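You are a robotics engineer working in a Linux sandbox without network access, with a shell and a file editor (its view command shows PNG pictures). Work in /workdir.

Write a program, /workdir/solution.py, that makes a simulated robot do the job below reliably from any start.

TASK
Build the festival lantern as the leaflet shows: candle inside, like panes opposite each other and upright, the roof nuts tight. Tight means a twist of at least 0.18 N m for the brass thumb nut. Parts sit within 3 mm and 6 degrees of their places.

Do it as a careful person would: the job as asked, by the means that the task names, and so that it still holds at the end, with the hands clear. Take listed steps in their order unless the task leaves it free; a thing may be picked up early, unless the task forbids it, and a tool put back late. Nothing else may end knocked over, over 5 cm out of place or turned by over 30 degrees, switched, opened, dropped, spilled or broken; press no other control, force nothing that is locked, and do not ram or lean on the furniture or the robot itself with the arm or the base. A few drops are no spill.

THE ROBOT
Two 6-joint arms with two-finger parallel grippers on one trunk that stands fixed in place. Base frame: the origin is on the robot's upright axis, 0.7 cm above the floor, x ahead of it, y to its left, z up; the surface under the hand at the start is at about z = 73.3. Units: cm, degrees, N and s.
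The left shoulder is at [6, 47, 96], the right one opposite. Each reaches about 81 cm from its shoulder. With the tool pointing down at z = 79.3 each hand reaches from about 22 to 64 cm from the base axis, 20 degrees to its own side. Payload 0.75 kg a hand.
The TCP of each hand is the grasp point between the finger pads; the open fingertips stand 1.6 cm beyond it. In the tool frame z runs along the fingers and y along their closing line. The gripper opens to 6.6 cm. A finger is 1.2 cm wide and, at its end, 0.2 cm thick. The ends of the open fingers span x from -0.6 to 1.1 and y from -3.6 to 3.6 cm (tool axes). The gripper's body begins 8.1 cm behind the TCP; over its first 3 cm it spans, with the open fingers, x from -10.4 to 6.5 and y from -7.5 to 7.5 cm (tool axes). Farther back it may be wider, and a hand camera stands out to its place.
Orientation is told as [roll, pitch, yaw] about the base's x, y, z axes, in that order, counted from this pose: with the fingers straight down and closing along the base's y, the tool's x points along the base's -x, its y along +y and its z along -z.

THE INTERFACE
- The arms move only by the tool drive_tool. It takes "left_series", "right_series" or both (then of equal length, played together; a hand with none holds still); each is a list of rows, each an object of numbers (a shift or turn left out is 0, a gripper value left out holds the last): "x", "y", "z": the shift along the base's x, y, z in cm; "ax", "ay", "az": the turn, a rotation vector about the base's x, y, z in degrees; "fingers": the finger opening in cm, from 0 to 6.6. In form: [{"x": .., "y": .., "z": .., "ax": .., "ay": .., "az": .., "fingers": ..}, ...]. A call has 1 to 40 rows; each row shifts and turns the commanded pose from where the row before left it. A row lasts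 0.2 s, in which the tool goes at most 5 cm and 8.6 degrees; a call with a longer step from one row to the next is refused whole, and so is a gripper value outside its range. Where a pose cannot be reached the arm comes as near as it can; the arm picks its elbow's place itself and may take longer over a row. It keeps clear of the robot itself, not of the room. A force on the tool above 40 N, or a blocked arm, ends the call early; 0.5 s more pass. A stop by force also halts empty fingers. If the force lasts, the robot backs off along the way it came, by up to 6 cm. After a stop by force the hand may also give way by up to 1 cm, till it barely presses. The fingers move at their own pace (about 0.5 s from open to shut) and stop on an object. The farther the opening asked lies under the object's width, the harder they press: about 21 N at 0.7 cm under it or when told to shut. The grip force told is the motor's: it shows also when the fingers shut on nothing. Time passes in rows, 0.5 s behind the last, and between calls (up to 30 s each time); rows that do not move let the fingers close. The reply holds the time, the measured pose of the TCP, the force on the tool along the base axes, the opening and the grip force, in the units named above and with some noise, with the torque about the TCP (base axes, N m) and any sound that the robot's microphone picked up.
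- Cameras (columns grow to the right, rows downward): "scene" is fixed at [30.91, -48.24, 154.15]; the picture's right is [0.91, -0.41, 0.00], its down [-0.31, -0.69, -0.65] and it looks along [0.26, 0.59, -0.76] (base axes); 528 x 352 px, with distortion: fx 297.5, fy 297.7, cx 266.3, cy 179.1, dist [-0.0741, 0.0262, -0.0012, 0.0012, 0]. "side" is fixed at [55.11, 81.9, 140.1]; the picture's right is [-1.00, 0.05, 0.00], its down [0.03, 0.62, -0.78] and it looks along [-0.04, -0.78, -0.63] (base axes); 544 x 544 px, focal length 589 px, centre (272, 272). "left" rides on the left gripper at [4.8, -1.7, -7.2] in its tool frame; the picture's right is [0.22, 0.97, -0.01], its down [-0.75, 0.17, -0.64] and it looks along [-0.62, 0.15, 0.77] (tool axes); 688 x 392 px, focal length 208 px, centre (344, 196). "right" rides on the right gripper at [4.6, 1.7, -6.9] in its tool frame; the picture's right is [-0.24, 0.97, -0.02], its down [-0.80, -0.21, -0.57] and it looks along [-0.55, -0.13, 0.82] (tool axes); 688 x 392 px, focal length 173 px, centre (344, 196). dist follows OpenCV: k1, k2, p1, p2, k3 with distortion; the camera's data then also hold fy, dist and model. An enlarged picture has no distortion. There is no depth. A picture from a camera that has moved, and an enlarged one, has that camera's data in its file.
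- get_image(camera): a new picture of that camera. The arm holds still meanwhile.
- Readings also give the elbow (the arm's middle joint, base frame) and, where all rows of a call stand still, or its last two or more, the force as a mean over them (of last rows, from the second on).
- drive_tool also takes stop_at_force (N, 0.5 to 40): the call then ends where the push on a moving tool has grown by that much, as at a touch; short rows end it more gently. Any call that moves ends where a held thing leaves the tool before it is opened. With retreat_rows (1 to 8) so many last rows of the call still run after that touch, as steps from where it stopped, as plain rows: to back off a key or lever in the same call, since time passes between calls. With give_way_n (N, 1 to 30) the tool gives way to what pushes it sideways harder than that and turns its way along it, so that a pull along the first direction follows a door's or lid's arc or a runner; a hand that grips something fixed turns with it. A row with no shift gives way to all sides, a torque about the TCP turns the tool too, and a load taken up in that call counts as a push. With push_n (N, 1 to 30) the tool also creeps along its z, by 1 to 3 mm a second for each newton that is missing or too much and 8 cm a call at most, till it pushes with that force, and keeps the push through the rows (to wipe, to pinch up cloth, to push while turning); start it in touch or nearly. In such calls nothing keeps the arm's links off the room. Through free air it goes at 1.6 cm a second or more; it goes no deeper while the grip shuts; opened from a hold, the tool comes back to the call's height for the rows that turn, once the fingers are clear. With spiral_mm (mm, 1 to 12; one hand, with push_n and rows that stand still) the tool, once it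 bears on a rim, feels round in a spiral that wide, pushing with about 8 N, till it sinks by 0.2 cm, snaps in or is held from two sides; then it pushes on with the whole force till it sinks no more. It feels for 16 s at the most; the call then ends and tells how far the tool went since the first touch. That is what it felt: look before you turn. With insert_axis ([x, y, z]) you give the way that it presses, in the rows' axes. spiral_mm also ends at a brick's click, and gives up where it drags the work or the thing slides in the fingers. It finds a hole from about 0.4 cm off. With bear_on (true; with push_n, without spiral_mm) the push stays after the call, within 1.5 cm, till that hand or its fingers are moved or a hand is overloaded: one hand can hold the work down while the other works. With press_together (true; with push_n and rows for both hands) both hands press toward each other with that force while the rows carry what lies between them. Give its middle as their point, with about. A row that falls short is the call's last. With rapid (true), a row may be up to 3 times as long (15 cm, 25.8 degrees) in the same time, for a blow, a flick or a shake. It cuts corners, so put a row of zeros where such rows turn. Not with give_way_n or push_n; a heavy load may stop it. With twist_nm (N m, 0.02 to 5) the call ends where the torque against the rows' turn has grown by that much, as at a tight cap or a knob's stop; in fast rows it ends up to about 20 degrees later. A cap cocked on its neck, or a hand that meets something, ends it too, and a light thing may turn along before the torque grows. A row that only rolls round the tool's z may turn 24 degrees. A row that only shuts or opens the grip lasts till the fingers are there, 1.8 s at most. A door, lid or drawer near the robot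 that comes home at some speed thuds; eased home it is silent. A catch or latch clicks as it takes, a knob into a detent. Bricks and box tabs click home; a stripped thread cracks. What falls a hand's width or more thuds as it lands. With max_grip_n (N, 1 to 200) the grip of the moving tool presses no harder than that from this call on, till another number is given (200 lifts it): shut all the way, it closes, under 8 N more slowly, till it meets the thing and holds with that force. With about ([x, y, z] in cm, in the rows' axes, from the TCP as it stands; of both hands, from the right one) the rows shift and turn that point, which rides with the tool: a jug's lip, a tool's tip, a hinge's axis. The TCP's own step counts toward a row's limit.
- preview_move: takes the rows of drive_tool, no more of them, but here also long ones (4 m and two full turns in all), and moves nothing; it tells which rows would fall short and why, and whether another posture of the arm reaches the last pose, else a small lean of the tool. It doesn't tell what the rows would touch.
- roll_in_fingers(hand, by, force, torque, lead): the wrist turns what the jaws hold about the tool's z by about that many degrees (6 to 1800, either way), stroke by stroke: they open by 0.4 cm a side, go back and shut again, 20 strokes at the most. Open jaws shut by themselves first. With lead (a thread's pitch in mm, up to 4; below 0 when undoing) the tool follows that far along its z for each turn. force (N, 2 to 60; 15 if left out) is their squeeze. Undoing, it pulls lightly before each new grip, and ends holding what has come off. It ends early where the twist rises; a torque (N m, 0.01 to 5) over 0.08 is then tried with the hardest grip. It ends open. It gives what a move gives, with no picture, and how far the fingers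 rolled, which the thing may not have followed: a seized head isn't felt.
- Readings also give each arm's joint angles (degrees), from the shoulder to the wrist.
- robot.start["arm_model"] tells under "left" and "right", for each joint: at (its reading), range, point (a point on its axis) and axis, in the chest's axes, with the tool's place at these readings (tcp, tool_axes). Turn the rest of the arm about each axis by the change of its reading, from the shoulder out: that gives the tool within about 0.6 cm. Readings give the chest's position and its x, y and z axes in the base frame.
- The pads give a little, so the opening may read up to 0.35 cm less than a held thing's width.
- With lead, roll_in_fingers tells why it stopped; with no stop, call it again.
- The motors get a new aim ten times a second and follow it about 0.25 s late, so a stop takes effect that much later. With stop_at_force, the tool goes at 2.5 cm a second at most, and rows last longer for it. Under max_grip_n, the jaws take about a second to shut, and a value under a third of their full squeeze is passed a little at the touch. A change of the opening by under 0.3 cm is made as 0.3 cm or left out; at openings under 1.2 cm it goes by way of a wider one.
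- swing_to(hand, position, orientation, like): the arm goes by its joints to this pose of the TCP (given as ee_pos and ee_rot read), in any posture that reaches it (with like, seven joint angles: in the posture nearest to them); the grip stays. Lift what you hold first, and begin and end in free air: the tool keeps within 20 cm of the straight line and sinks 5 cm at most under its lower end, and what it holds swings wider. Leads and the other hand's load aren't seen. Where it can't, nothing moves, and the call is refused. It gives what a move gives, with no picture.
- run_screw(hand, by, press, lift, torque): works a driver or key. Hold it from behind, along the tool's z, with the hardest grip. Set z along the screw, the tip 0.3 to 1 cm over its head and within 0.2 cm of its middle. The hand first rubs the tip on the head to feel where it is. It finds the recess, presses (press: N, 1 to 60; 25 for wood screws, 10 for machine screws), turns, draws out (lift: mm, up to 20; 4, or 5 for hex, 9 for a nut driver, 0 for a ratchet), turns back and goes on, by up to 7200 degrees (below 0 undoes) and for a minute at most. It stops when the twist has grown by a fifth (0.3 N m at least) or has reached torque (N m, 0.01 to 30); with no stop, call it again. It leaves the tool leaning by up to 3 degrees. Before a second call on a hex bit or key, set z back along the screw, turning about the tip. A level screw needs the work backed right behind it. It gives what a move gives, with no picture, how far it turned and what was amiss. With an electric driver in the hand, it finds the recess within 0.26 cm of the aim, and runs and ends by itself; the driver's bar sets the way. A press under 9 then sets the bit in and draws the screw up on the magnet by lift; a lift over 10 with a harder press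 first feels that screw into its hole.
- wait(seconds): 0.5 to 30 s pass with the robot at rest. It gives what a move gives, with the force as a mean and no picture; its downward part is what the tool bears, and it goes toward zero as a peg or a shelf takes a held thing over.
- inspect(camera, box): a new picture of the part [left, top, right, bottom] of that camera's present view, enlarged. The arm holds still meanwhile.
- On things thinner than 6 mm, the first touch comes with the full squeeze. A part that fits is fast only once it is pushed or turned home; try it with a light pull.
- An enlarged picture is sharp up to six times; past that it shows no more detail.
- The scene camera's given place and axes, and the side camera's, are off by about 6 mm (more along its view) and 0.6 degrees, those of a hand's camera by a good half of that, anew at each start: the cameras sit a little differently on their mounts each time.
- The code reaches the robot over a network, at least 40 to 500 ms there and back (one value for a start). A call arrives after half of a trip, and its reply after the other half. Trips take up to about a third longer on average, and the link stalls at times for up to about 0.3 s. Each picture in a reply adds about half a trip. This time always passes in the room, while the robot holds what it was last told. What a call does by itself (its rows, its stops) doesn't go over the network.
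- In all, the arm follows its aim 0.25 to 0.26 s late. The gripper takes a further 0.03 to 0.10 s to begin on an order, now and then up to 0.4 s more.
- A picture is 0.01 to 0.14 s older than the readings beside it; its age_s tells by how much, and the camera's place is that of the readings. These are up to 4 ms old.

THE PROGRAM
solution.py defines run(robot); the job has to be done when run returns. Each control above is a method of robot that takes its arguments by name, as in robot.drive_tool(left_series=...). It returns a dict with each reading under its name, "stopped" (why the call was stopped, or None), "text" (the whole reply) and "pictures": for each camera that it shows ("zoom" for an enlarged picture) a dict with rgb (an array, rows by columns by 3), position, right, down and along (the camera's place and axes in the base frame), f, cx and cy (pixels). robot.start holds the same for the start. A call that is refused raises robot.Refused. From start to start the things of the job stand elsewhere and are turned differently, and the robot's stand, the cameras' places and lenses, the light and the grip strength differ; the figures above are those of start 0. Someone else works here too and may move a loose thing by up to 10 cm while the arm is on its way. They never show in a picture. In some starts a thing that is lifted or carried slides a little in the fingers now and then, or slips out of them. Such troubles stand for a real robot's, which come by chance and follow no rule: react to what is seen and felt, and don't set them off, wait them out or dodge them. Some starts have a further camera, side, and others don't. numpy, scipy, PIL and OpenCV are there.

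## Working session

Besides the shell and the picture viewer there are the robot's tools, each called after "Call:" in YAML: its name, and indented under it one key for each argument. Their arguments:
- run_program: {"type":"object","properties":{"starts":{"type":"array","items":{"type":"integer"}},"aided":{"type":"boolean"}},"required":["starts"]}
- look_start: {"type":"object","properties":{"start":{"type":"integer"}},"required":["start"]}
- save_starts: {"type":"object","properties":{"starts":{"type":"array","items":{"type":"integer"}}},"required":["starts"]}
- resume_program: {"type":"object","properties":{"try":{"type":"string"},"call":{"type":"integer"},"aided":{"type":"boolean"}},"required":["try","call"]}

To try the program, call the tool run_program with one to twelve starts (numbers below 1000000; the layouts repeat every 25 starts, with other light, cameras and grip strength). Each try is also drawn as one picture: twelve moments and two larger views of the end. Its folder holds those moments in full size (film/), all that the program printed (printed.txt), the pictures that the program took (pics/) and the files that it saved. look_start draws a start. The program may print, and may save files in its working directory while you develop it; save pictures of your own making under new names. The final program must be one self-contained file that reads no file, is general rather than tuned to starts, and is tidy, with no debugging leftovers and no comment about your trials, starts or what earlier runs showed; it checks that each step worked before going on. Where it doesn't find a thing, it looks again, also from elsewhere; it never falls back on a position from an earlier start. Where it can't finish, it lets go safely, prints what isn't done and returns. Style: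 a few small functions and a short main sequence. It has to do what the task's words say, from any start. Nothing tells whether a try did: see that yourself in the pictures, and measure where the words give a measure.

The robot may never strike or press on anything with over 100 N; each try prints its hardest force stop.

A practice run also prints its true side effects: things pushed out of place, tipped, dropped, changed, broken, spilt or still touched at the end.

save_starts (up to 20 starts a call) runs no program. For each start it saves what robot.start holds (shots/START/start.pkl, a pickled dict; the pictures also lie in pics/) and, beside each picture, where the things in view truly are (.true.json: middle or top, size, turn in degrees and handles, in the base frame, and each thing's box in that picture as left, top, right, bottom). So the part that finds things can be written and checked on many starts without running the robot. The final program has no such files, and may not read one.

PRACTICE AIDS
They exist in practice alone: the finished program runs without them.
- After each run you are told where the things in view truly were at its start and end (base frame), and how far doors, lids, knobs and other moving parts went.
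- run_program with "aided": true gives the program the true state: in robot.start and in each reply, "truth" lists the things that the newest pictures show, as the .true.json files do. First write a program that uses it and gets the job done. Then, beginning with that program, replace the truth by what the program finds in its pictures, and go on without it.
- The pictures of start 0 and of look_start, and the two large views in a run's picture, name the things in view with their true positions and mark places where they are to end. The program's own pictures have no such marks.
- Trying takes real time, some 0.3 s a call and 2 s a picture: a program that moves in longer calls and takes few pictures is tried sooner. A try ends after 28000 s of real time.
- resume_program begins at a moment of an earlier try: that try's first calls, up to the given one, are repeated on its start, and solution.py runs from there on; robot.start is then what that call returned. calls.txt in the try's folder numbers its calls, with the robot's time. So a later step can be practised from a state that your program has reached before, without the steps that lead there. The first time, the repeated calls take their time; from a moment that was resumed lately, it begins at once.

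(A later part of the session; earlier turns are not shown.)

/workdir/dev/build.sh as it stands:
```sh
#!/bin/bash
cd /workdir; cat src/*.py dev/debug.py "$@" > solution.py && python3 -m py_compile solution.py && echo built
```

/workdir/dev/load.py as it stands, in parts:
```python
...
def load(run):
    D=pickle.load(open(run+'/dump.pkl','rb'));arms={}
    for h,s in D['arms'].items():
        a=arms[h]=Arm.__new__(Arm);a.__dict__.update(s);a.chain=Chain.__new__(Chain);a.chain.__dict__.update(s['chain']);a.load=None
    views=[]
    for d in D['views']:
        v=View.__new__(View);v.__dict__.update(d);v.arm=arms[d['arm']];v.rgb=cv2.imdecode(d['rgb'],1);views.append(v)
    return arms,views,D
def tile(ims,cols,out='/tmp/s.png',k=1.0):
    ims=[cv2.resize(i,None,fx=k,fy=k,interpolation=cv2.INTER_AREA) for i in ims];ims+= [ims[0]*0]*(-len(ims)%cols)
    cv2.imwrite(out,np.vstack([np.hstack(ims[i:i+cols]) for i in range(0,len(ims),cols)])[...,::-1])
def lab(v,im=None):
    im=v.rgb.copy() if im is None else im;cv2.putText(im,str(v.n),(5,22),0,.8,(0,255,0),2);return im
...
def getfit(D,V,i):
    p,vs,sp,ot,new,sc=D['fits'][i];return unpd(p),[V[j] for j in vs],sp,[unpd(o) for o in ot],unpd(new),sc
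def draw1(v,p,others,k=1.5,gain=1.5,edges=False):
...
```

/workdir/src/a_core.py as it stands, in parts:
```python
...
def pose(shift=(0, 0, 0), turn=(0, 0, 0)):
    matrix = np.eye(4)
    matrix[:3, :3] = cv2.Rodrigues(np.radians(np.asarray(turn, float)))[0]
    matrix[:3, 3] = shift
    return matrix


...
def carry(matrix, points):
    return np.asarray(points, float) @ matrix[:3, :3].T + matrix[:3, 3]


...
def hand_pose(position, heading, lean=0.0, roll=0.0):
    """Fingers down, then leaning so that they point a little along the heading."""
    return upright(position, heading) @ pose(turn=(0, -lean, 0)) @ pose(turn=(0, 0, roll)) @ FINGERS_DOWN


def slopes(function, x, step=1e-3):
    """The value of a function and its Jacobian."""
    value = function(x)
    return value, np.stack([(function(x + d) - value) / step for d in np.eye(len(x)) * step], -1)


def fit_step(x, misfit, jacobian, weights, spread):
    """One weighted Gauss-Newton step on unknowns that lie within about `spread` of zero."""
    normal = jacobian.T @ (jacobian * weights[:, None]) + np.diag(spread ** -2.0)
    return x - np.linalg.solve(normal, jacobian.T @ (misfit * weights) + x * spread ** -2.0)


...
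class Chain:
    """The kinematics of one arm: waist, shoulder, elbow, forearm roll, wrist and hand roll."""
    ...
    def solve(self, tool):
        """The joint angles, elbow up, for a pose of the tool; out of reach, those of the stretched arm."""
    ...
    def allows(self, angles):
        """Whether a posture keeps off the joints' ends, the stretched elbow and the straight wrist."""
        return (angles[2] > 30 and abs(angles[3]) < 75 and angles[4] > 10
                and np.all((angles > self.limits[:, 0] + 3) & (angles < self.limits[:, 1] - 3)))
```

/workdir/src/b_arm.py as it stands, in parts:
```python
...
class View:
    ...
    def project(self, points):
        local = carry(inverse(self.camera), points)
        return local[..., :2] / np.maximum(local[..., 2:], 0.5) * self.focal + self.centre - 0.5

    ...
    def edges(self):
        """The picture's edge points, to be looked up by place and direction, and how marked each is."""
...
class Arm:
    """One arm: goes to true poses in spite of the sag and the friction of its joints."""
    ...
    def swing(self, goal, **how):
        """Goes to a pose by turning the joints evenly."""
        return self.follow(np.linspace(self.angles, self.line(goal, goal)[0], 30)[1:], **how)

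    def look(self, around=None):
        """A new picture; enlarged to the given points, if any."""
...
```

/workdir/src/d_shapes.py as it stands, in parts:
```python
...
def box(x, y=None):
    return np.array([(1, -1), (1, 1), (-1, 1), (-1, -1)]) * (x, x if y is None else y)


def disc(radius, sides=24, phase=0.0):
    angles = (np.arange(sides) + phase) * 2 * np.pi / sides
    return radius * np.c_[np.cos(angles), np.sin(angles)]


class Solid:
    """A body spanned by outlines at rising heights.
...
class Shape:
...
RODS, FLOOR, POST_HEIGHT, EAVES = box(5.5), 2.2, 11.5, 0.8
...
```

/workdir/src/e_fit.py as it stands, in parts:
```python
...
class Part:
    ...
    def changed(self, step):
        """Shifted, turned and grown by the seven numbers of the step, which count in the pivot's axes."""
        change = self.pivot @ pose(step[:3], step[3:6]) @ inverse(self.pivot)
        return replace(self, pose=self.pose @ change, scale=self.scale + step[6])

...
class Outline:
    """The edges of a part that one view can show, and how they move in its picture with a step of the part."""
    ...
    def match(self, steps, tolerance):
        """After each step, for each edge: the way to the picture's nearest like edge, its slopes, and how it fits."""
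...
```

```bash
cd /workdir; ls runs/031_start22 runs/031_start22/film; tail -3 runs/031_start22/calls.txt | cut -c1-200; cat dev/tru.py; python3 -c "
import json;d=json.load(open('shots/22/pics/000_scene.true.json'));print(json.dumps(d)[:2500])"; grep -v '^    \.' runs/031_start22/debug.txt | head -30
```

```text
runs/031_start22:
calls.txt
debug.txt
dump.pkl
film
film.png
pics
printed.txt
solution.py

runs/031_start22/film:
00_613s.png
01_613s.png
02_645s.png
03_645s.png
04_680s.png
05_680s.png
06_717s.png
07_717s.png
08_755s.png
09_755s.png
10_760s.png
11_760s.png
408 756.8 s drive_tool
409 758.3 s drive_tool
410 760.1 s drive_tool
import json,glob,pickle,numpy as np
def truth(s):
    T={};seen=set()
    for f in glob.glob(f'/workdir/shots/{s%25}/pics/*.true.json')+glob.glob(f'/workdir/shots/{s%25+25}/pics/*.true.json'):
        for t in json.load(open(f))['things']:
            k=(t['name'],tuple(t['centre']))
            if k in seen: continue
            seen.add(k);n=t['name'];n={'lantern base':'base','grooved post':'post','red lantern pane':'red','yellow lantern pane':'yellow','battery candle':'candle','lantern roof':'roof','brass thumb nut':'nut'}.get(n,n)
            T.setdefault(n,[]).append(t)
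    return T
{"time_s": 0.0, "things": [{"name": "lantern base", "centre": [53.3, 9.3, 81.7], "size": [15.6, 15.6, 15.2], "yaw": -73.0, "tilt": 0, "foot_top_z": [74.1, 89.3], "box": [216, 149, 282, 227]}, {"name": "grooved post", "centre": [47.5, 41.1, 80.9], "size": [2.2, 2.2, 11.5], "yaw": -21.0, "tilt": 0, "foot_top_z": [75.1, 86.6], "box": [275, 252, 287, 289]}, {"name": "grooved post", "centre": [54.0, 43.2, 80.9], "size": [2.2, 2.2, 11.5], "yaw": -75.0, "tilt": 0, "foot_top_z": [75.1, 86.6], "box": [249, 260, 261, 298]}, {"name": "grooved post", "centre": [58.7, 47.5, 80.9], "size": [2.2, 2.2, 11.5], "yaw": -137.0, "tilt": 0, "foot_top_z": [75.1, 86.6], "box": [228, 277, 244, 315]}, {"name": "grooved post", "centre": [64.0, 46.7, 80.9], "size": [2.2, 2.2, 11.5], "yaw": 120.0, "tilt": 0, "foot_top_z": [75.1, 86.6], "box": [205, 276, 221, 314]}, {"name": "red lantern pane", "centre": [67.5, 36.6, 80.8], "size": [9.4, 0.4, 11.4], "yaw": -71.0, "tilt": 2, "foot_top_z": [75.1, 86.5], "box": [189, 234, 206, 284]}, {"name": "yellow lantern pane", "centre": [56.2, 32.7, 80.8], "size": [9.4, 0.4, 11.4], "yaw": -71.0, "tilt": 2, "foot_top_z": [75.1, 86.5], "box": [234, 221, 250, 267]}, {"name": "red lantern pane", "centre": [61.8, 34.6, 80.8], "size": [9.4, 0.4, 11.4], "yaw": -71.0, "tilt": 2, "foot_top_z": [75.1, 86.5], "box": [211, 228, 231, 281]}, {"name": "yellow lantern pane", "centre": [50.5, 30.8, 80.8], "size": [9.4, 0.4, 11.4], "yaw": -71.0, "tilt": 2, "foot_top_z": [75.1, 86.5], "box": [255, 214, 273, 266]}, {"name": "battery candle", "centre": [58.0, -32.9, 77.8], "size": [3.8, 3.8, 7.3], "yaw": 113.0, "tilt": 0, "foot_top_z": [74.1, 81.4], "box": [222, 110, 232, 129]}, {"name": "lantern roof", "centre": [67.6, -17.1, 77.1], "size": [15.6, 15.6, 6.0], "yaw": -85.0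, "tilt": 0, "foot_top_z": [74.1, 80.1], "box": [178, 137, 227, 169]}, {"name": "brass thumb nut", "centre": [44.9, -10.6, 75.1], "size": [2.5, 2.5, 1.8], "yaw": 105.0, "tilt": 0, "foot_top_z": [74.1, 76.0], "box": [264, 156, 271, 163]}, {"name": "brass thumb nut", "centre": [52.7, -17.0, 75.1], "size": [2.5, 2.5, 1.8], "yaw": 138.0, "tilt": 0, "foot_top_z": [74.1, 76.0], "box": [241, 145, 248, 152]}, {"name": "brass thumb nut", "centre": [40.2, -13.2, 75.1], "size": [2.5, 2.5, 1.8], "yaw": 111.0, "tilt": 0, "foot_top_z": [74.1, 76.0], "box": [277, 149, 284, 157]}, {"name": "brass thumb nut", "centre": [49.3, -12.9, 75.1], "size": [2.5, 2.5, 1.8], "yaw": 72.0, "tilt": 0, "foot_top_z": [74.1, 76.0], "box
  measure roof 0.77 [-0.02  0.03  0.   -0.24  0.08 -0.38] [65.83 -9.77 73.8 ]
at grasp [ 0.08  0.1   0.02 -0.15  0.03 -0.19]
shut [ 0.16  0.08  0.12 -0.21 -0.17 -0.15]
  measure roof 0.65 [-0.05  0.08  0.18  0.08  0.13 -0.1 ] [ 65.39 -10.05  92.05]
  measure base 0.51 [ 0.07 -0.13  0.11  0.01  0.1  -0.56] [31.91  6.3  74.4 ]
  measure roof 0.55 [-0.06  0.   -0.05  0.62  0.1   0.18] [32.05  6.48 90.56]
seen [-0.21  0.23  0.96  0.89 -0.07  0.94]
down 1.500 [-0.06  0.07  0.12  0.45  0.09  0.23] [1.1, 0.8, 0.1]
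down 1.200 [-0.04  0.15  0.19  0.49  0.02  0.09] [0.2, -0.1, 0.1]
down 0.825 [-0.03  0.1   0.23  0.59  0.01  0.28] [0.6, -0.1, 0.6]
down 0.356 [-0.06  0.3   0.69  1.08  0.19  0.03] [-0.2, -1.2, 3.3]
  measure base 0.53 [ 0.06 -0.08 -0.11 -0.22  0.06 -1.04] [31.9   6.2  74.29]
  measure roof 0.54 [ 0.02 -0.02 -0.03 -0.16 -0.44 -0.19] [32.17  6.05 90.42]
seen [ 0.09  0.01  0.93 -0.07 -0.53  0.55]
down 1.500 [-0.14  0.04  0.27  0.33  0.16  0.36] [0.3, 0.0, -0.9]
down 1.200 [-0.09  0.01  0.15  0.25  0.14  0.2 ] [0.3, 0.1, 1.0]
down 0.825 [-0.04  0.11  0.36  0.45 -0.11  0.27] [-0.6, -0.4, 0.8]
down 0.356 [-0.11  0.3   0.73  1.06 -0.02  0.42] [-0.1, -2.0, 4.5]
  measure base 0.53 [ 0.02 -0.02 -0.25 -0.02 -0.07  0.04] [31.9   6.18 74.04]
  measure roof 0.50 [ 0.07 -0.01 -0.01 -0.03 -0.33 -0.18] [32.18  6.13 90.49]
seen [ 0.05  0.1   1.25  0.14 -0.4  -0.21]
down 1.500 [-0.01  0.06  0.15  0.13  0.17 -0.08] [-0.5, -1.3, 0.1]
down 1.200 [-0.02  0.1   0.24  0.27  0.07  0.03] [0.8, 0.2, 1.4]
down 0.825 [-0.11  0.28  0.52  0.88  0.16  0.18] [0.5, 1.6, 7.8]
  measure base 0.53 [-0.01 -0.02  0.02 -0.13 -0.07 -0.04] [31.88  6.17 74.06]
  measure roof 0.53 [ 0.01 -0.    0.04  0.15 -0.48 -0.11] [32.13  6.23 90.43]
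seen [-0.04  0.11  1.17  0.71 -0.24  0.11]
down 1.500 [-0.03  0.07  0.1   0.21  0.02 -0.2 ] [-0.1, -0.3, 0.7]
down 1.200 [-0.01  0.17  0.26  0.55 -0.08  0.06] [-0.4, 0.1, 2.1]
down 0.825 [-0.05  0.27  0.55  0.96  0.    0.05] [-0.7, 0.9, 2.8]
```

View /workdir/start0/pics/000_side.png

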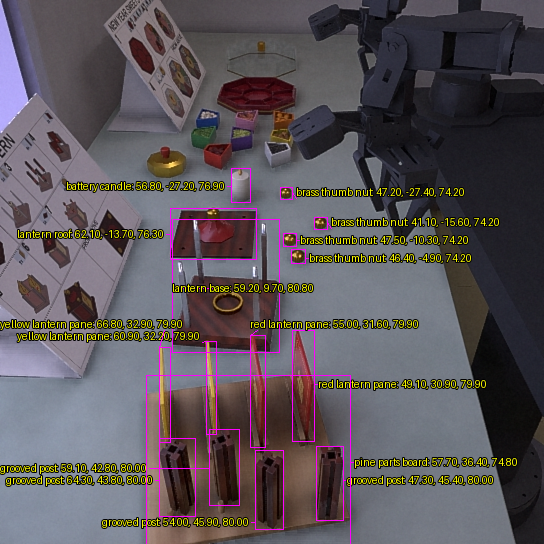

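```bash
cd /workdir; cat > exp/e11.py <<'E'

def run(robot):
    L=Arm(robot,'left')
    L.swing(hand_pose((58,18,106),-15,75))
    v=L.look()
    cv2.imwrite('wide.png',v.rgb[...,::-1])
    z=robot.inspect(camera='left',box=[130,40,560,392])['pictures']['zoom']['rgb']
    cv2.imwrite('zoom.png',z[...,::-1])
E
dev/build.sh exp/e11.py; python3 - <<'E'
import json,glob
names=set()
for f in glob.glob('/workdir/shots/*/pics/*.true.json'):
    for t in json.load(open(f))['things']: names.add(t['name'])
print(names)
exec(open('/workdir/dev/load.py').read())
c=Chain(pickle.load(open('/workdir/shots/0/start.pkl','rb')),'left');a=c.solve(hand_pose((58,18,106),-15,75));print(a,c.allows(a))
a=c.solve(hand_pose((52,18,102),-25,65));print(a,c.allows(a))
E
```

```text
built
{'lantern base', 'grooved post', 'yellow lantern pane', 'brass thumb nut', 'battery candle', 'small socket wheel', 'red lantern pane', 'white melon seed dish', 'pine parts board', 'large socket wheel', 'lantern roof'}
[-35.74  15.36  98.63 -69.07 -21.49  62.05] False
[-35.82   8.21 110.52 -71.39 -10.34  66.49] False
```

```bash
cd /workdir; python3 - <<'E'
exec(open('/workdir/dev/load.py').read())
c=Chain(pickle.load(open('/workdir/shots/0/start.pkl','rb')),'left')
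for p in [((58,18,106),-29,50),((58,18,106),-20,45),((58,22,110),-20,50)]:
    a=c.solve(hand_pose(*p));print(a,c.allows(a))
ims=[]
for s in (0,1,2,3,5,8):
    A,V,D=load(f'/workdir/runs/016_start{s}');ims.append(lab(V[3]))
tile(ims,2)
E
```

```text
[-29.21  17.1   80.76   0.3   32.14  -0.38] True
[-31.97  19.7   74.37  12.6   42.25 -17.93] True
[-27.72  12.92  79.16   9.51  38.56 -12.44] True
```

View /tmp/s.png

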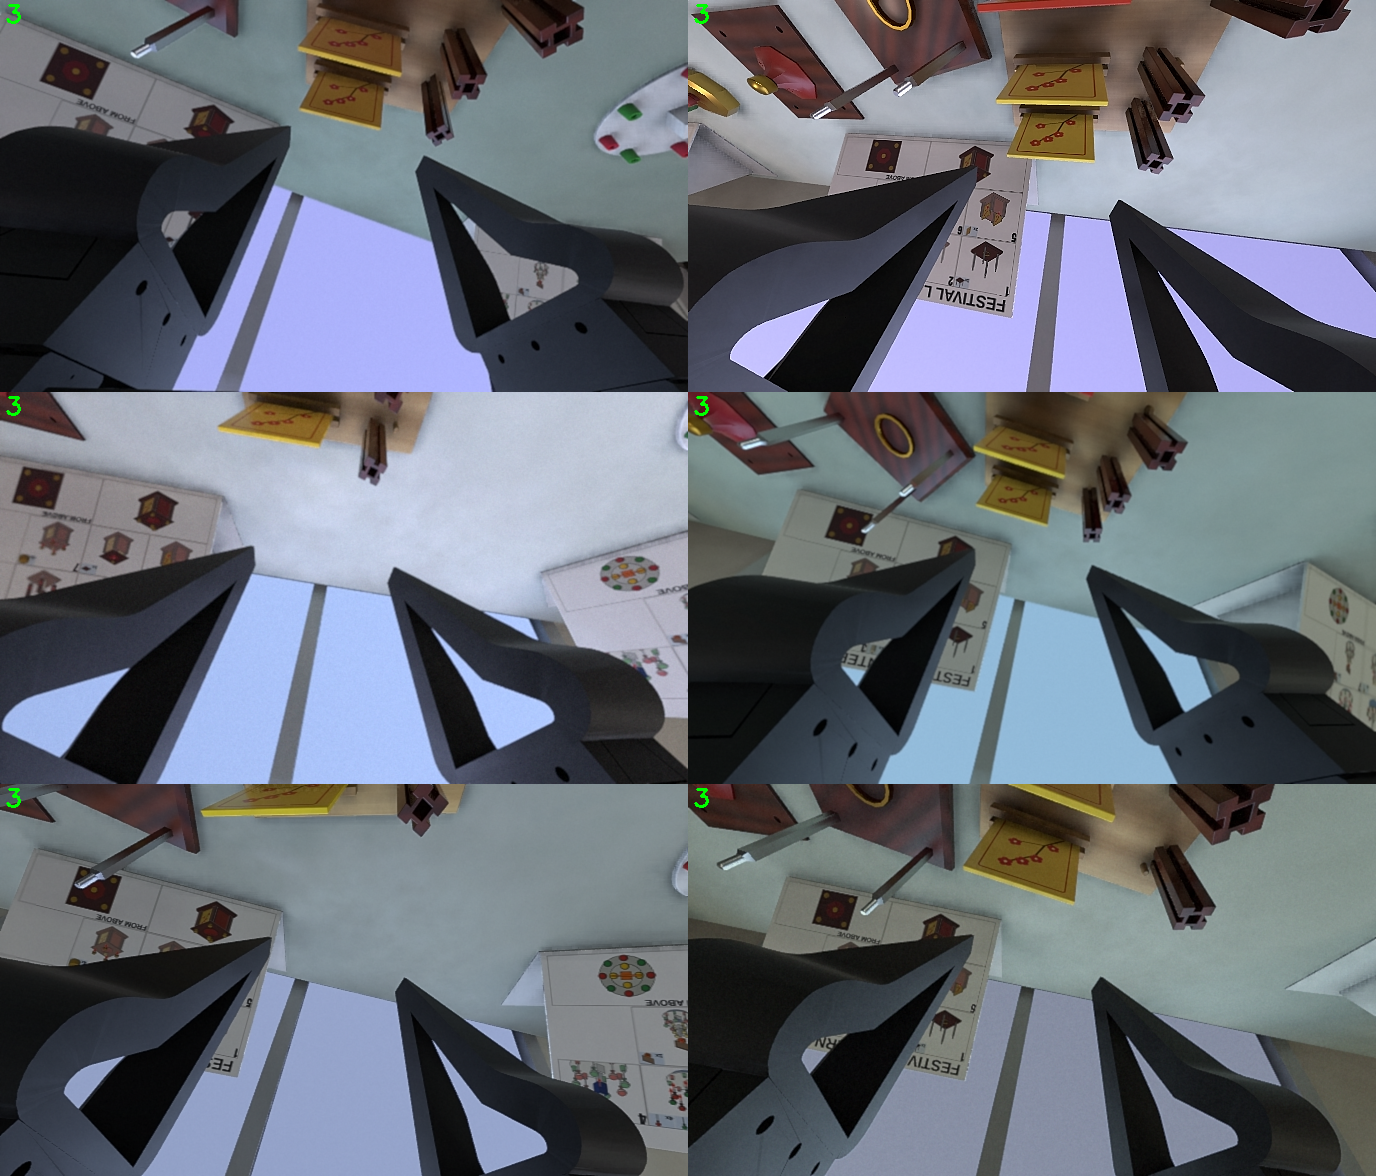

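```bash
cd /workdir; cat > exp/e11.py <<'E'

def run(robot):
    L=Arm(robot,'left')
    L.swing(hand_pose((54,18,104),-15,50))
    z=robot.inspect(camera='left',box=[150,0,520,230])['pictures']['zoom']['rgb']
    cv2.imwrite('zoom.png',z[::-1,::-1,::-1])
E
dev/build.sh exp/e11.py
```

```text
built
```

Call:
run_program:
  starts: [6,7,9,10,13,16]

```text
start 6: the program ran to its end; ended at 6 s after 3 calls; force stops 0; side effects: none; picture: runs/032_start6/film.png
truly, at the start (base frame, cm): lantern base middle [53.9, 9.8, 82.5], turned -95.0 degrees; grooved post middle [41.9, 47.2, 81.6], turned -18.0 degrees; grooved post middle [47.4, 43.4, 81.6], turned 114.0 degrees; grooved post middle [52.2, 48.2, 81.6], turned -171.0 degrees; grooved post middle [59.5, 49.0, 81.6], turned 84.0 degrees; red lantern pane middle [43.3, 32.4, 81.5], turned -85.0 degrees; yellow lantern pane middle [55.9, 33.4, 81.5], turned -85.0 degrees; red lantern pane middle [49.6, 32.9, 81.5], turned -85.0 degrees; yellow lantern pane middle [62.2, 34.0, 81.5], turned -85.0 degrees; battery candle middle [64.2, -31.1, 78.3], turned 83.0 degrees; lantern roof middle [64.2, -13.3, 77.6], turned -75.0 degrees; brass thumb nut middle [40.3, -5.1, 75.5], turned 139.0 degrees; brass thumb nut middle [47.7, -13.7, 75.5], turned 60.0 degrees; brass thumb nut middle [40.6, -14.5, 75.5], turned 88.0 degrees; brass thumb nut middle [51.9, -12.8, 75.5], turned 62.0 degrees; pine parts board middle [52.1, 37.9, 76.1], turned -85.0 degrees
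truly, at the end (base frame, cm): lantern base middle [53.9, 9.8, 82.5], turned -95.0 degrees; grooved post middle [41.9, 47.2, 81.6], turned -18.0 degrees; grooved post middle [47.4, 43.4, 81.6], turned 114.0 degrees; grooved post middle [52.2, 48.2, 81.6], turned -171.0 degrees; grooved post middle [59.5, 49.0, 81.6], turned 84.0 degrees; red lantern pane middle [43.3, 32.4, 81.5], turned -85.0 degrees; yellow lantern pane middle [55.9, 33.4, 81.5], turned -85.0 degrees; red lantern pane middle [49.6, 32.9, 81.5], turned -85.0 degrees; yellow lantern pane middle [62.2, 34.0, 81.5], turned -85.0 degrees; battery candle middle [64.2, -31.1, 78.3], turned 83.0 degrees; lantern roof middle [64.2, -13.3, 77.6], turned -75.0 degrees; brass thumb nut middle [40.3, -5.1, 75.5], turned 139.0 degrees; brass thumb nut middle [47.7, -13.7, 75.5], turned 60.0 degrees; brass thumb nut middle [40.6, -14.5, 75.5], turned 88.0 degrees; brass thumb nut middle [51.9, -12.8, 75.5], turned 62.0 degrees; pine parts board middle [52.1, 37.9, 76.1], turned -85.0 degrees

start 7: the program ran to its end; ended at 5 s after 3 calls; force stops 0; side effects: none; picture: runs/032_start7/film.png
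truly, at the start (base frame, cm): lantern base middle [54.6, 6.0, 82.0], turned -107.0 degrees; grooved post middle [45.7, 45.7, 81.1], turned -33.0 degrees; grooved post middle [48.5, 43.5, 81.1], turned 148.0 degrees; grooved post middle [53.7, 37.8, 81.1], turned -134.0 degrees; grooved post middle [60.7, 33.7, 81.1], turned -74.0 degrees; red lantern pane middle [38.0, 35.6, 81.1], turned -126.0 degrees; yellow lantern pane middle [47.7, 28.4, 81.1], turned -126.0 degrees; red lantern pane middle [42.8, 32.0, 81.1], turned -126.0 degrees; yellow lantern pane middle [52.5, 24.9, 81.1], turned -126.0 degrees; battery candle middle [52.2, -32.0, 78.0], turned 131.0 degrees; lantern roof middle [62.3, -15.3, 77.3], turned -105.0 degrees; brass thumb nut middle [44.1, -8.7, 75.3], turned 100.0 degrees; brass thumb nut middle [47.3, -13.0, 75.3], turned 86.0 degrees; brass thumb nut middle [42.8, -16.0, 75.3], turned 90.0 degrees; brass thumb nut middle [42.4, -22.5, 75.3], turned 99.0 degrees; pine parts board middle [48.1, 33.7, 75.8], turned -126.0 degrees
truly, at the end (base frame, cm): lantern base middle [54.6, 6.0, 82.0], turned -107.0 degrees; grooved post middle [45.7, 45.7, 81.1], turned -33.0 degrees; grooved post middle [48.5, 43.5, 81.1], turned 148.0 degrees; grooved post middle [53.7, 37.8, 81.1], turned -134.0 degrees; grooved post middle [60.7, 33.7, 81.1], turned -74.0 degrees; red lantern pane middle [38.0, 35.6, 81.1], turned -126.0 degrees; yellow lantern pane middle [47.7, 28.4, 81.1], turned -126.0 degrees; red lantern pane middle [42.8, 32.0, 81.1], turned -126.0 degrees; yellow lantern pane middle [52.5, 24.9, 81.1], turned -126.0 degrees; battery candle middle [52.2, -32.0, 78.0], turned 131.0 degrees; lantern roof middle [62.3, -15.3, 77.3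], turned -105.0 degrees; brass thumb nut middle [44.1, -8.7, 75.3], turned 100.0 degrees; brass thumb nut middle [47.3, -13.0, 75.3], turned 86.0 degrees; brass thumb nut middle [42.8, -16.0, 75.3], turned 90.0 degrees; brass thumb nut middle [42.4, -22.5, 75.3], turned 99.0 degrees; pine parts board middle [48.1, 33.7, 75.8], turned -126.0 degrees

start 9: the program ran to its end; ended at 5 s after 3 calls; force stops 0; side effects: none; picture: runs/032_start9/film.png
truly, at the start (base frame, cm): lantern base middle [57.9, 3.8, 82.3], turned -87.0 degrees; grooved post middle [49.6, 46.5, 81.4], turned 117.0 degrees; grooved post middle [51.6, 43.1, 81.4], turned -61.0 degrees; grooved post middle [57.1, 39.4, 81.4], turned -12.0 degrees; grooved post middle [62.7, 40.6, 81.4], turned -128.0 degrees; red lantern pane middle [40.7, 35.8, 81.4], turned -118.0 degrees; yellow lantern pane middle [51.8, 29.8, 81.4], turned -118.0 degrees; red lantern pane middle [46.2, 32.8, 81.4], turned -118.0 degrees; yellow lantern pane middle [57.4, 26.8, 81.4], turned -118.0 degrees; battery candle middle [60.9, -29.5, 78.1], turned 69.0 degrees; lantern roof middle [66.6, -14.6, 77.5], turned -93.0 degrees; brass thumb nut middle [41.4, -5.3, 75.3], turned 80.0 degrees; brass thumb nut middle [45.1, -13.7, 75.3], turned 116.0 degrees; brass thumb nut middle [46.0, -18.7, 75.3], turned 91.0 degrees; brass thumb nut middle [49.5, -27.6, 75.3], turned 84.0 degrees; pine parts board middle [51.5, 35.4, 75.9], turned -118.0 degrees
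truly, at the end (base frame, cm): lantern base middle [57.9, 3.8, 82.3], turned -87.0 degrees; grooved post middle [49.6, 46.5, 81.4], turned 117.0 degrees; grooved post middle [51.6, 43.1, 81.4], turned -61.0 degrees; grooved post middle [57.1, 39.4, 81.4], turned -12.0 degrees; grooved post middle [62.7, 40.6, 81.4], turned -128.0 degrees; red lantern pane middle [40.7, 35.8, 81.4], turned -118.0 degrees; yellow lantern pane middle [51.8, 29.8, 81.4], turned -118.0 degrees; red lantern pane middle [46.2, 32.8, 81.4], turned -118.0 degrees; yellow lantern pane middle [57.4, 26.8, 81.4], turned -118.0 degrees; battery candle middle [60.9, -29.5, 78.1], turned 69.0 degrees; lantern roof middle [66.6, -14.6, 77.5], turned -93.0 degrees; brass thumb nut middle [41.4, -5.3, 75.3], turned 80.0 degrees; brass thumb nut middle [45.1, -13.7, 75.3], turned 116.0 degrees; brass thumb nut middle [46.0, -18.7, 75.3], turned 91.0 degrees; brass thumb nut middle [49.5, -27.6, 75.3], turned 84.0 degrees; pine parts board middle [51.5, 35.4, 75.9], turned -118.0 degrees

start 10: the program ran to its end; ended at 5 s after 3 calls; force stops 0; side effects: none; picture: runs/032_start10/film.png
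truly, at the start (base frame, cm): lantern base middle [61.1, 14.1, 81.0], turned -92.0 degrees; grooved post middle [39.4, 46.7, 80.1], turned 36.0 degrees; grooved post middle [46.6, 48.7, 80.1], turned 117.0 degrees; grooved post middle [51.8, 46.9, 80.1], turned -8.0 degrees; grooved post middle [58.4, 44.5, 80.1], turned 126.0 degrees; red lantern pane middle [46.1, 33.7, 80.0], turned -93.0 degrees; yellow lantern pane middle [52.3, 33.3, 80.0], turned -93.0 degrees; red lantern pane middle [58.6, 33.0, 80.0], turned -93.0 degrees; yellow lantern pane middle [39.9, 34.1, 80.0], turned -93.0 degrees; battery candle middle [52.7, -23.1, 76.9], turned 118.0 degrees; lantern roof middle [64.4, -11.3, 76.2], turned -80.0 degrees; brass thumb nut middle [49.2, 10.1, 74.0], turned 81.0 degrees; brass thumb nut middle [45.6, -10.1, 74.0], turned 115.0 degrees; brass thumb nut middle [48.2, -13.9, 74.0], turned 139.0 degrees; brass thumb nut middle [43.3, -17.1, 74.0], turned 72.0 degrees; pine parts board middle [49.7, 38.2, 74.6], turned -93.0 degrees
truly, at the end (base frame, cm): lantern base middle [61.1, 14.1, 81.0], turned -92.0 degrees; grooved post middle [39.4, 46.7, 80.1], turned 36.0 degrees; grooved post middle [46.6, 48.7, 80.1], turned 117.0 degrees; grooved post middle [51.8, 46.9, 80.1], turned -8.0 degrees; grooved post middle [58.4, 44.5, 80.1], turned 126.0 degrees; red lantern pane middle [46.1, 33.7, 80.0], turned -93.0 degrees; yellow lantern pane middle [52.3, 33.3, 80.0], turned -93.0 degrees; red lantern pane middle [58.6, 33.0, 80.0], turned -93.0 degrees; yellow lantern pane middle [39.9, 34.1, 80.0], turned -93.0 degrees; battery candle middle [52.7, -23.1, 76.9], turned 118.0 degrees; lantern roof middle [64.4, -11.3, 76.2], turned -80.0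 degrees; brass thumb nut middle [49.2, 10.1, 74.0], turned 81.0 degrees; brass thumb nut middle [45.6, -10.1, 74.0], turned 115.0 degrees; brass thumb nut middle [48.2, -13.9, 74.0], turned 139.0 degrees; brass thumb nut middle [43.3, -17.1, 74.0], turned 72.0 degrees; pine parts board middle [49.7, 38.2, 74.6], turned -93.0 degrees

start 13: the program ran to its end; ended at 5 s after 3 calls; force stops 0; side effects: none; picture: runs/032_start13/film.png
truly, at the start (base frame, cm): lantern base middle [59.5, 8.8, 80.6], turned -72.0 degrees; grooved post middle [45.2, 40.7, 79.8], turned 85.0 degrees; grooved post middle [49.7, 42.6, 79.8], turned 98.0 degrees; grooved post middle [53.3, 38.8, 79.8], turned -119.0 degrees; grooved post middle [60.9, 38.0, 79.8], turned -90.0 degrees; red lantern pane middle [42.0, 30.8, 79.8], turned -105.0 degrees; yellow lantern pane middle [52.8, 28.0, 79.8], turned -105.0 degrees; red lantern pane middle [47.4, 29.4, 79.8], turned -105.0 degrees; yellow lantern pane middle [58.2, 26.6, 79.8], turned -105.0 degrees; battery candle middle [51.0, -19.7, 77.0], turned 78.0 degrees; lantern roof middle [61.8, -7.9, 76.4], turned -77.0 degrees; brass thumb nut middle [42.2, 5.6, 74.4], turned 109.0 degrees; brass thumb nut middle [51.1, -11.9, 74.4], turned 76.0 degrees; brass thumb nut middle [41.5, -8.0, 74.4], turned 69.0 degrees; brass thumb nut middle [56.2, -28.0, 74.4], turned 77.0 degrees; pine parts board middle [51.0, 32.8, 75.0], turned -105.0 degrees
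truly, at the end (base frame, cm): lantern base middle [59.5, 8.8, 80.6], turned -72.0 degrees; grooved post middle [45.2, 40.7, 79.8], turned 85.0 degrees; grooved post middle [49.7, 42.6, 79.8], turned 98.0 degrees; grooved post middle [53.3, 38.8, 79.8], turned -119.0 degrees; grooved post middle [60.9, 38.0, 79.8], turned -90.0 degrees; red lantern pane middle [42.0, 30.8, 79.8], turned -105.0 degrees; yellow lantern pane middle [52.8, 28.0, 79.8], turned -105.0 degrees; red lantern pane middle [47.4, 29.4, 79.8], turned -105.0 degrees; yellow lantern pane middle [58.2, 26.6, 79.8], turned -105.0 degrees; battery candle middle [51.0, -19.7, 77.0], turned 78.0 degrees; lantern roof middle [61.8, -7.9, 76.4], turned -77.0 degrees; brass thumb nut middle [42.2, 5.6, 74.4], turned 109.0 degrees; brass thumb nut middle [51.1, -11.9, 74.4], turned 76.0 degrees; brass thumb nut middle [41.5, -8.0, 74.4], turned 69.0 degrees; brass thumb nut middle [56.2, -28.0, 74.4], turned 77.0 degrees; pine parts board middle [51.0, 32.8, 75.0], turned -105.0 degrees

start 16: the program ran to its end; ended at 5 s after 3 calls; force stops 0; side effects: none; picture: runs/032_start16/film.png
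truly, at the start (base frame, cm): lantern base middle [54.7, 10.6, 82.0], turned -76.0 degrees; grooved post middle [50.8, 44.5, 81.2], turned -70.0 degrees; grooved post middle [55.3, 46.1, 81.2], turned 96.0 degrees; grooved post middle [60.8, 44.3, 81.2], turned -170.0 degrees; grooved post middle [66.4, 47.4, 81.2], turned 171.0 degrees; red lantern pane middle [66.1, 33.4, 81.1], turned -93.0 degrees; yellow lantern pane middle [60.3, 33.7, 81.1], turned -93.0 degrees; red lantern pane middle [54.5, 33.9, 81.1], turned -93.0 degrees; yellow lantern pane middle [48.8, 34.2, 81.1], turned -93.0 degrees; battery candle middle [60.0, -27.8, 78.2], turned 91.0 degrees; lantern roof middle [63.8, -13.5, 77.6], turned -102.0 degrees; brass thumb nut middle [46.9, -11.8, 75.6], turned 62.0 degrees; brass thumb nut middle [46.9, -16.9, 75.6], turned 90.0 degrees; brass thumb nut middle [36.0, -17.4, 75.6], turned 74.0 degrees; brass thumb nut middle [49.8, -20.8, 75.6], turned 76.0 degrees; pine parts board middle [57.8, 38.1, 76.1], turned -93.0 degrees
truly, at the end (base frame, cm): lantern base middle [54.7, 10.6, 82.0], turned -76.0 degrees; grooved post middle [50.8, 44.5, 81.2], turned -70.0 degrees; grooved post middle [55.3, 46.1, 81.2], turned 96.0 degrees; grooved post middle [60.8, 44.3, 81.2], turned -170.0 degrees; grooved post middle [66.4, 47.4, 81.2], turned 171.0 degrees; red lantern pane middle [66.1, 33.4, 81.1], turned -93.0 degrees; yellow lantern pane middle [60.3, 33.7, 81.1], turned -93.0 degrees; red lantern pane middle [54.5, 33.9, 81.1], turned -93.0 degrees; yellow lantern pane middle [48.8, 34.2, 81.1], turned -93.0 degrees; battery candle middle [60.0, -27.8, 78.2], turned 91.0 degrees; lantern roof middle [63.8, -13.5, 77.6], turned -102.0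 degrees; brass thumb nut middle [46.9, -11.8, 75.6], turned 62.0 degrees; brass thumb nut middle [46.9, -16.9, 75.6], turned 90.0 degrees; brass thumb nut middle [36.0, -17.4, 75.6], turned 74.0 degrees; brass thumb nut middle [49.8, -20.8, 75.6], turned 76.0 degrees; pine parts board middle [57.8, 38.1, 76.1], turned -93.0 degrees
```

```bash
cd /workdir; python3 - <<'E'
exec(open('/workdir/dev/load.py').read())
ims=[cv2.convertScaleAbs(cv2.imread(f'runs/032_start{s}/zoom.png')[...,::-1],alpha=1.4) for s in (6,7,9,10,13,16)]
print(ims[0].shape);tile(ims,2)
E
```

```text
(392, 688, 3)
```

View /tmp/s.png

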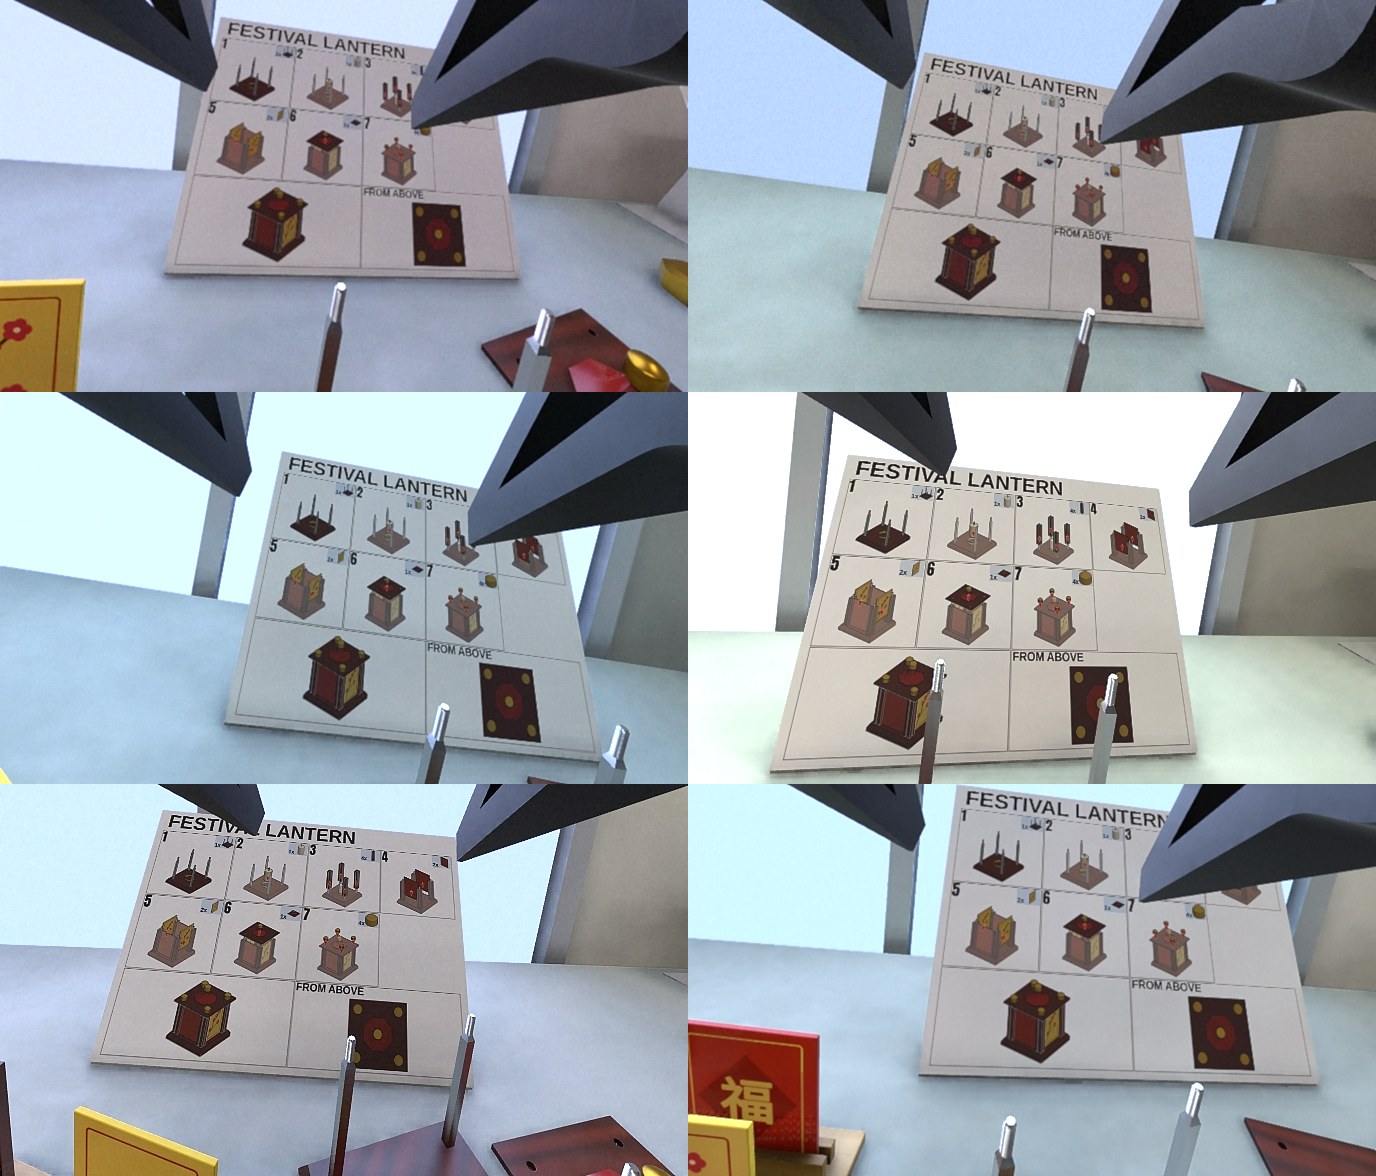

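```bash
cd /workdir; cat dev/dims.py; python3 - <<'E'
exec(open('/workdir/dev/load.py').read())
A,V,D=load('runs/031_start22');print([(v.n,v.arm.side,int(v.focal)) for v in V])
tile([lab(v,cv2.convertScaleAbs(v.rgb,alpha=1.6)) for v in V[:4]],2)
E
```

```text
exec(open('dev/load.py').read());exec(open('dev/shapes0.py').read())
import inspect
def dims(m,P,VS,fixed=(),tols=(.3,.3,.2,.2,.12,.12,.08,.08,.05,.05,.03,.03,.02,.02),others=(),zs=.5,**init):
    d={k:v.default for k,v in inspect.signature(m).parameters.items()}|init;K=[k for k in d if k not in fixed];x0=np.array([d[k] for k in K]);x=np.zeros(len(K)+7*len(P));cache={}
    def parts(x):
        key=tuple(x[:len(K)])
        if key not in cache: cache[key]=m(**(d|dict(zip(K,x0+x[:len(K)]))))
        return [replace(p,shape=cache[key]).changed(s) for p,s in zip(P,x[len(K):].reshape(-1,7))]
    for tol in tols:
        Q=parts(x);O=[]
        for k,q in enumerate(Q):
            idx={e.tobytes():i for i,e in enumerate(q.shape.edges)}
            for v in VS:
                o=Outline(q,v,[r for r in Q if r is not q]+list(others),2000)
                if len(o.edges): O.append((k,v,[idx[e.tobytes()] for e in o.edges],*o.match(q,tol),np.maximum(tol/o.pixel,.7)))
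        def mis(x):
            Q=parts(x);return np.concatenate([((v.project(carry(Q[k].placed,Q[k].shape.edges[i,0]))-f)*n).sum(1) for k,v,i,n,f,w,wd in O])
        x=fit_step(x,*slopes(mis,x,1e-6),np.concatenate([(.3*o[5]/o[6])**2 for o in O]),np.r_[[.3]*len(K),[1,1,zs,.3,.3,3,1e-5]*len(P)])
    print({k:round(float(v),3) for k,v in zip(K,x0+x[:len(K)])},x[len(K):].reshape(-1,7)[:,:6],np.concatenate([o[5] for o in O]).mean().round(2))
    return parts(x)
T=truth(22)
_,V10,_=loadc('runs/010_start22',22,True);_,V13,_=loadc('runs/013_start22',22,True);_,V16,_=loadc('runs/016_start22',22)
def pre(n,m,vs,idx=None): return [fit(Part(n,m(),tp(t)),vs,[.8,.8,.3,.3,.3,3,0],tries=150)[0] for i,t in enumerate(T[n]) if idx is None or i in idx]
[(0, 'right', 248), (1, 'right', 209), (2, 'left', 679), (3, 'left', 746), (4, 'left', 747), (5, 'left', 683), (6, 'left', 679), (7, 'left', 740), (8, 'left', 742), (9, 'left', 679), (10, 'left', 679), (11, 'left', 738), (12, 'left', 738), (13, 'left', 677)]
```

View /tmp/s.png

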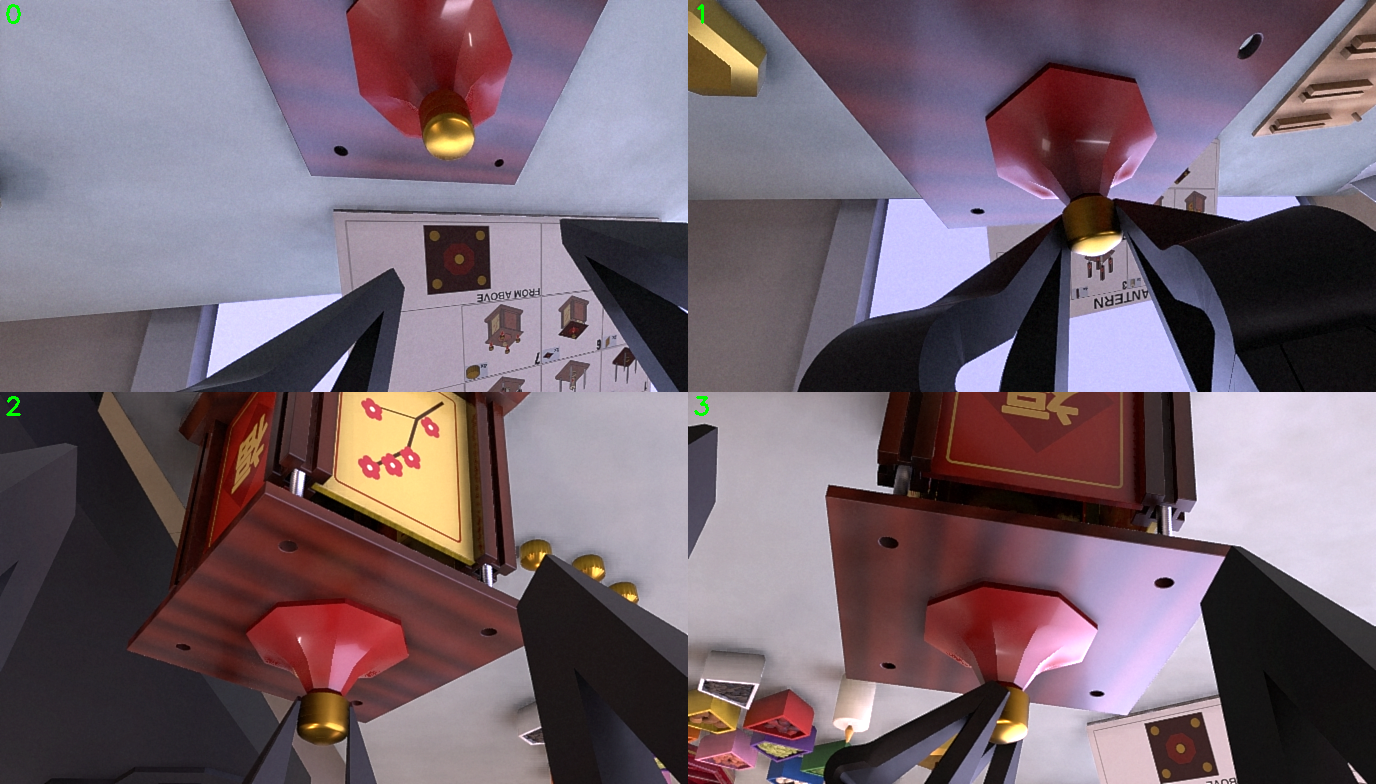

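```bash
cd /workdir; cat > dev/dims2.py <<'E'
exec(open('dev/load.py').read())
import inspect
def dims(m,groups,tols=(.15,.1,.07,.05,.04,.03,.03,.02,.02),fixed=()):
    """groups: list of (part, views, others)"""
    d={k:v.default for k,v in inspect.signature(m).parameters.items()};K=[k for k in d if k not in fixed];x0=np.array([d[k] for k in K]);x=np.zeros(len(K)+7*len(groups));cache={}
    def parts(x):
        key=tuple(x[:len(K)])
        if key not in cache: cache[key]=m(**(d|dict(zip(K,x0+x[:len(K)]))))
        return [replace(g[0],shape=cache[key]).changed(s) for g,s in zip(groups,x[len(K):].reshape(-1,7))]
    for tol in tols:
        Q=parts(x);O=[]
        for k,q in enumerate(Q):
            for v in groups[k][1]:
                o=Outline(q,v,groups[k][2],3000)
                if not len(o.pixels): continue
                i=KDTree(v.project(carry(q.placed,q.shape.edges[:,0]))).query(o.pixels)[1]
                a,r,w=o.match(np.zeros((1,7)),tol);wd=np.maximum(tol/o.pixel,.7)
                O.append((k,v,i,o.normals,o.pixels+o.normals*a*wd[:,None],w[:,0],wd))
        def mis(x):
            Q=parts(x);return np.concatenate([((v.project(carry(Q[k].placed,Q[k].shape.edges[i,0]))-f)*n).sum(1) for k,v,i,n,f,w,wd in O])
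        x=fit_step(x,*slopes(mis,x,1e-6),np.concatenate([(.3*o[5]/o[6])**2 for o in O]),np.r_[[.3]*len(K),[1,1,1,2,2,3,1e-5]*len(groups)])
    print({k:round(float(v),3) for k,v in zip(K,x0+x[:len(K)])},x[len(K):].reshape(-1,7)[:,:6],np.concatenate([o[5] for o in O]).mean().round(2))
    return parts(x)
E
OMP_NUM_THREADS=1 python3 - <<'E'
exec(open('/workdir/dev/dims2.py').read())
A,V,D=load('runs/031_start22')
def roof(w=7.8,t=.5,h=.38,r0=4.13,z0=.72,r1=2.6,z1=1.6,r2=1.55,z2=2.7,r3=.95,z3=3.7,rk=1.12,z4=5.6,r5=.75,z5=5.95):
    return Shape(Solid((box(w),0),(box(w),t)),*[Solid((disc(h,12),0),(disc(h,12),t),at=rod,hollow=True) for rod in RODS],
      Solid((disc(r0,8,.5),t),(disc(r0,8,.5),z0),(disc(r1,8,.5),z1)),Solid((disc(r1,8,.5),z1),(disc(r2,8,.5),z2)),Solid((disc(r2,8,.5),z2),(disc(r3,8,.5),z3)),
      Solid((disc(rk),z3),(disc(rk),z4),(disc(r5),z5)))
G=[]
for i in (0,1,3,5):
    p,vs,sp,ot,new,sc=getfit(D,V,i);new.pose=new.pose@pose((0,0,.3));new.pivot=pose();G.append((new,vs,[]));print(p.name,new.scale)
Q=dims(roof,G,fixed=('z1','z2'))
tile([draw1(v,q,[],1) for q,g in zip(Q[:3],G) for v in g[1]],2)
E
```

```text
roof 0.9999999915154555
roof 1.000000069739177
roof 0.9999979984816076
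roof 0.9999982967538255
{'w': 7.774, 't': 0.577, 'h': 0.365, 'r0': 4.092, 'z0': 0.856, 'r1': 2.561, 'r2': 1.41, 'r3': 0.818, 'z3': 3.853, 'rk': 1.113, 'z4': 5.581, 'r5': 0.678, 'z5': 6.047} [[ 0.02 -0.04 -0.03 -0.01  0.15  0.1 ]
 [ 0.02 -0.05 -0.04  0.19  0.15  0.06]
 [-0.01 -0.   -0.08 -0.15 -0.04 -0.12]
 [ 0.01 -0.02 -0.09 -0.14 -0.07 -0.16]] 0.5
```

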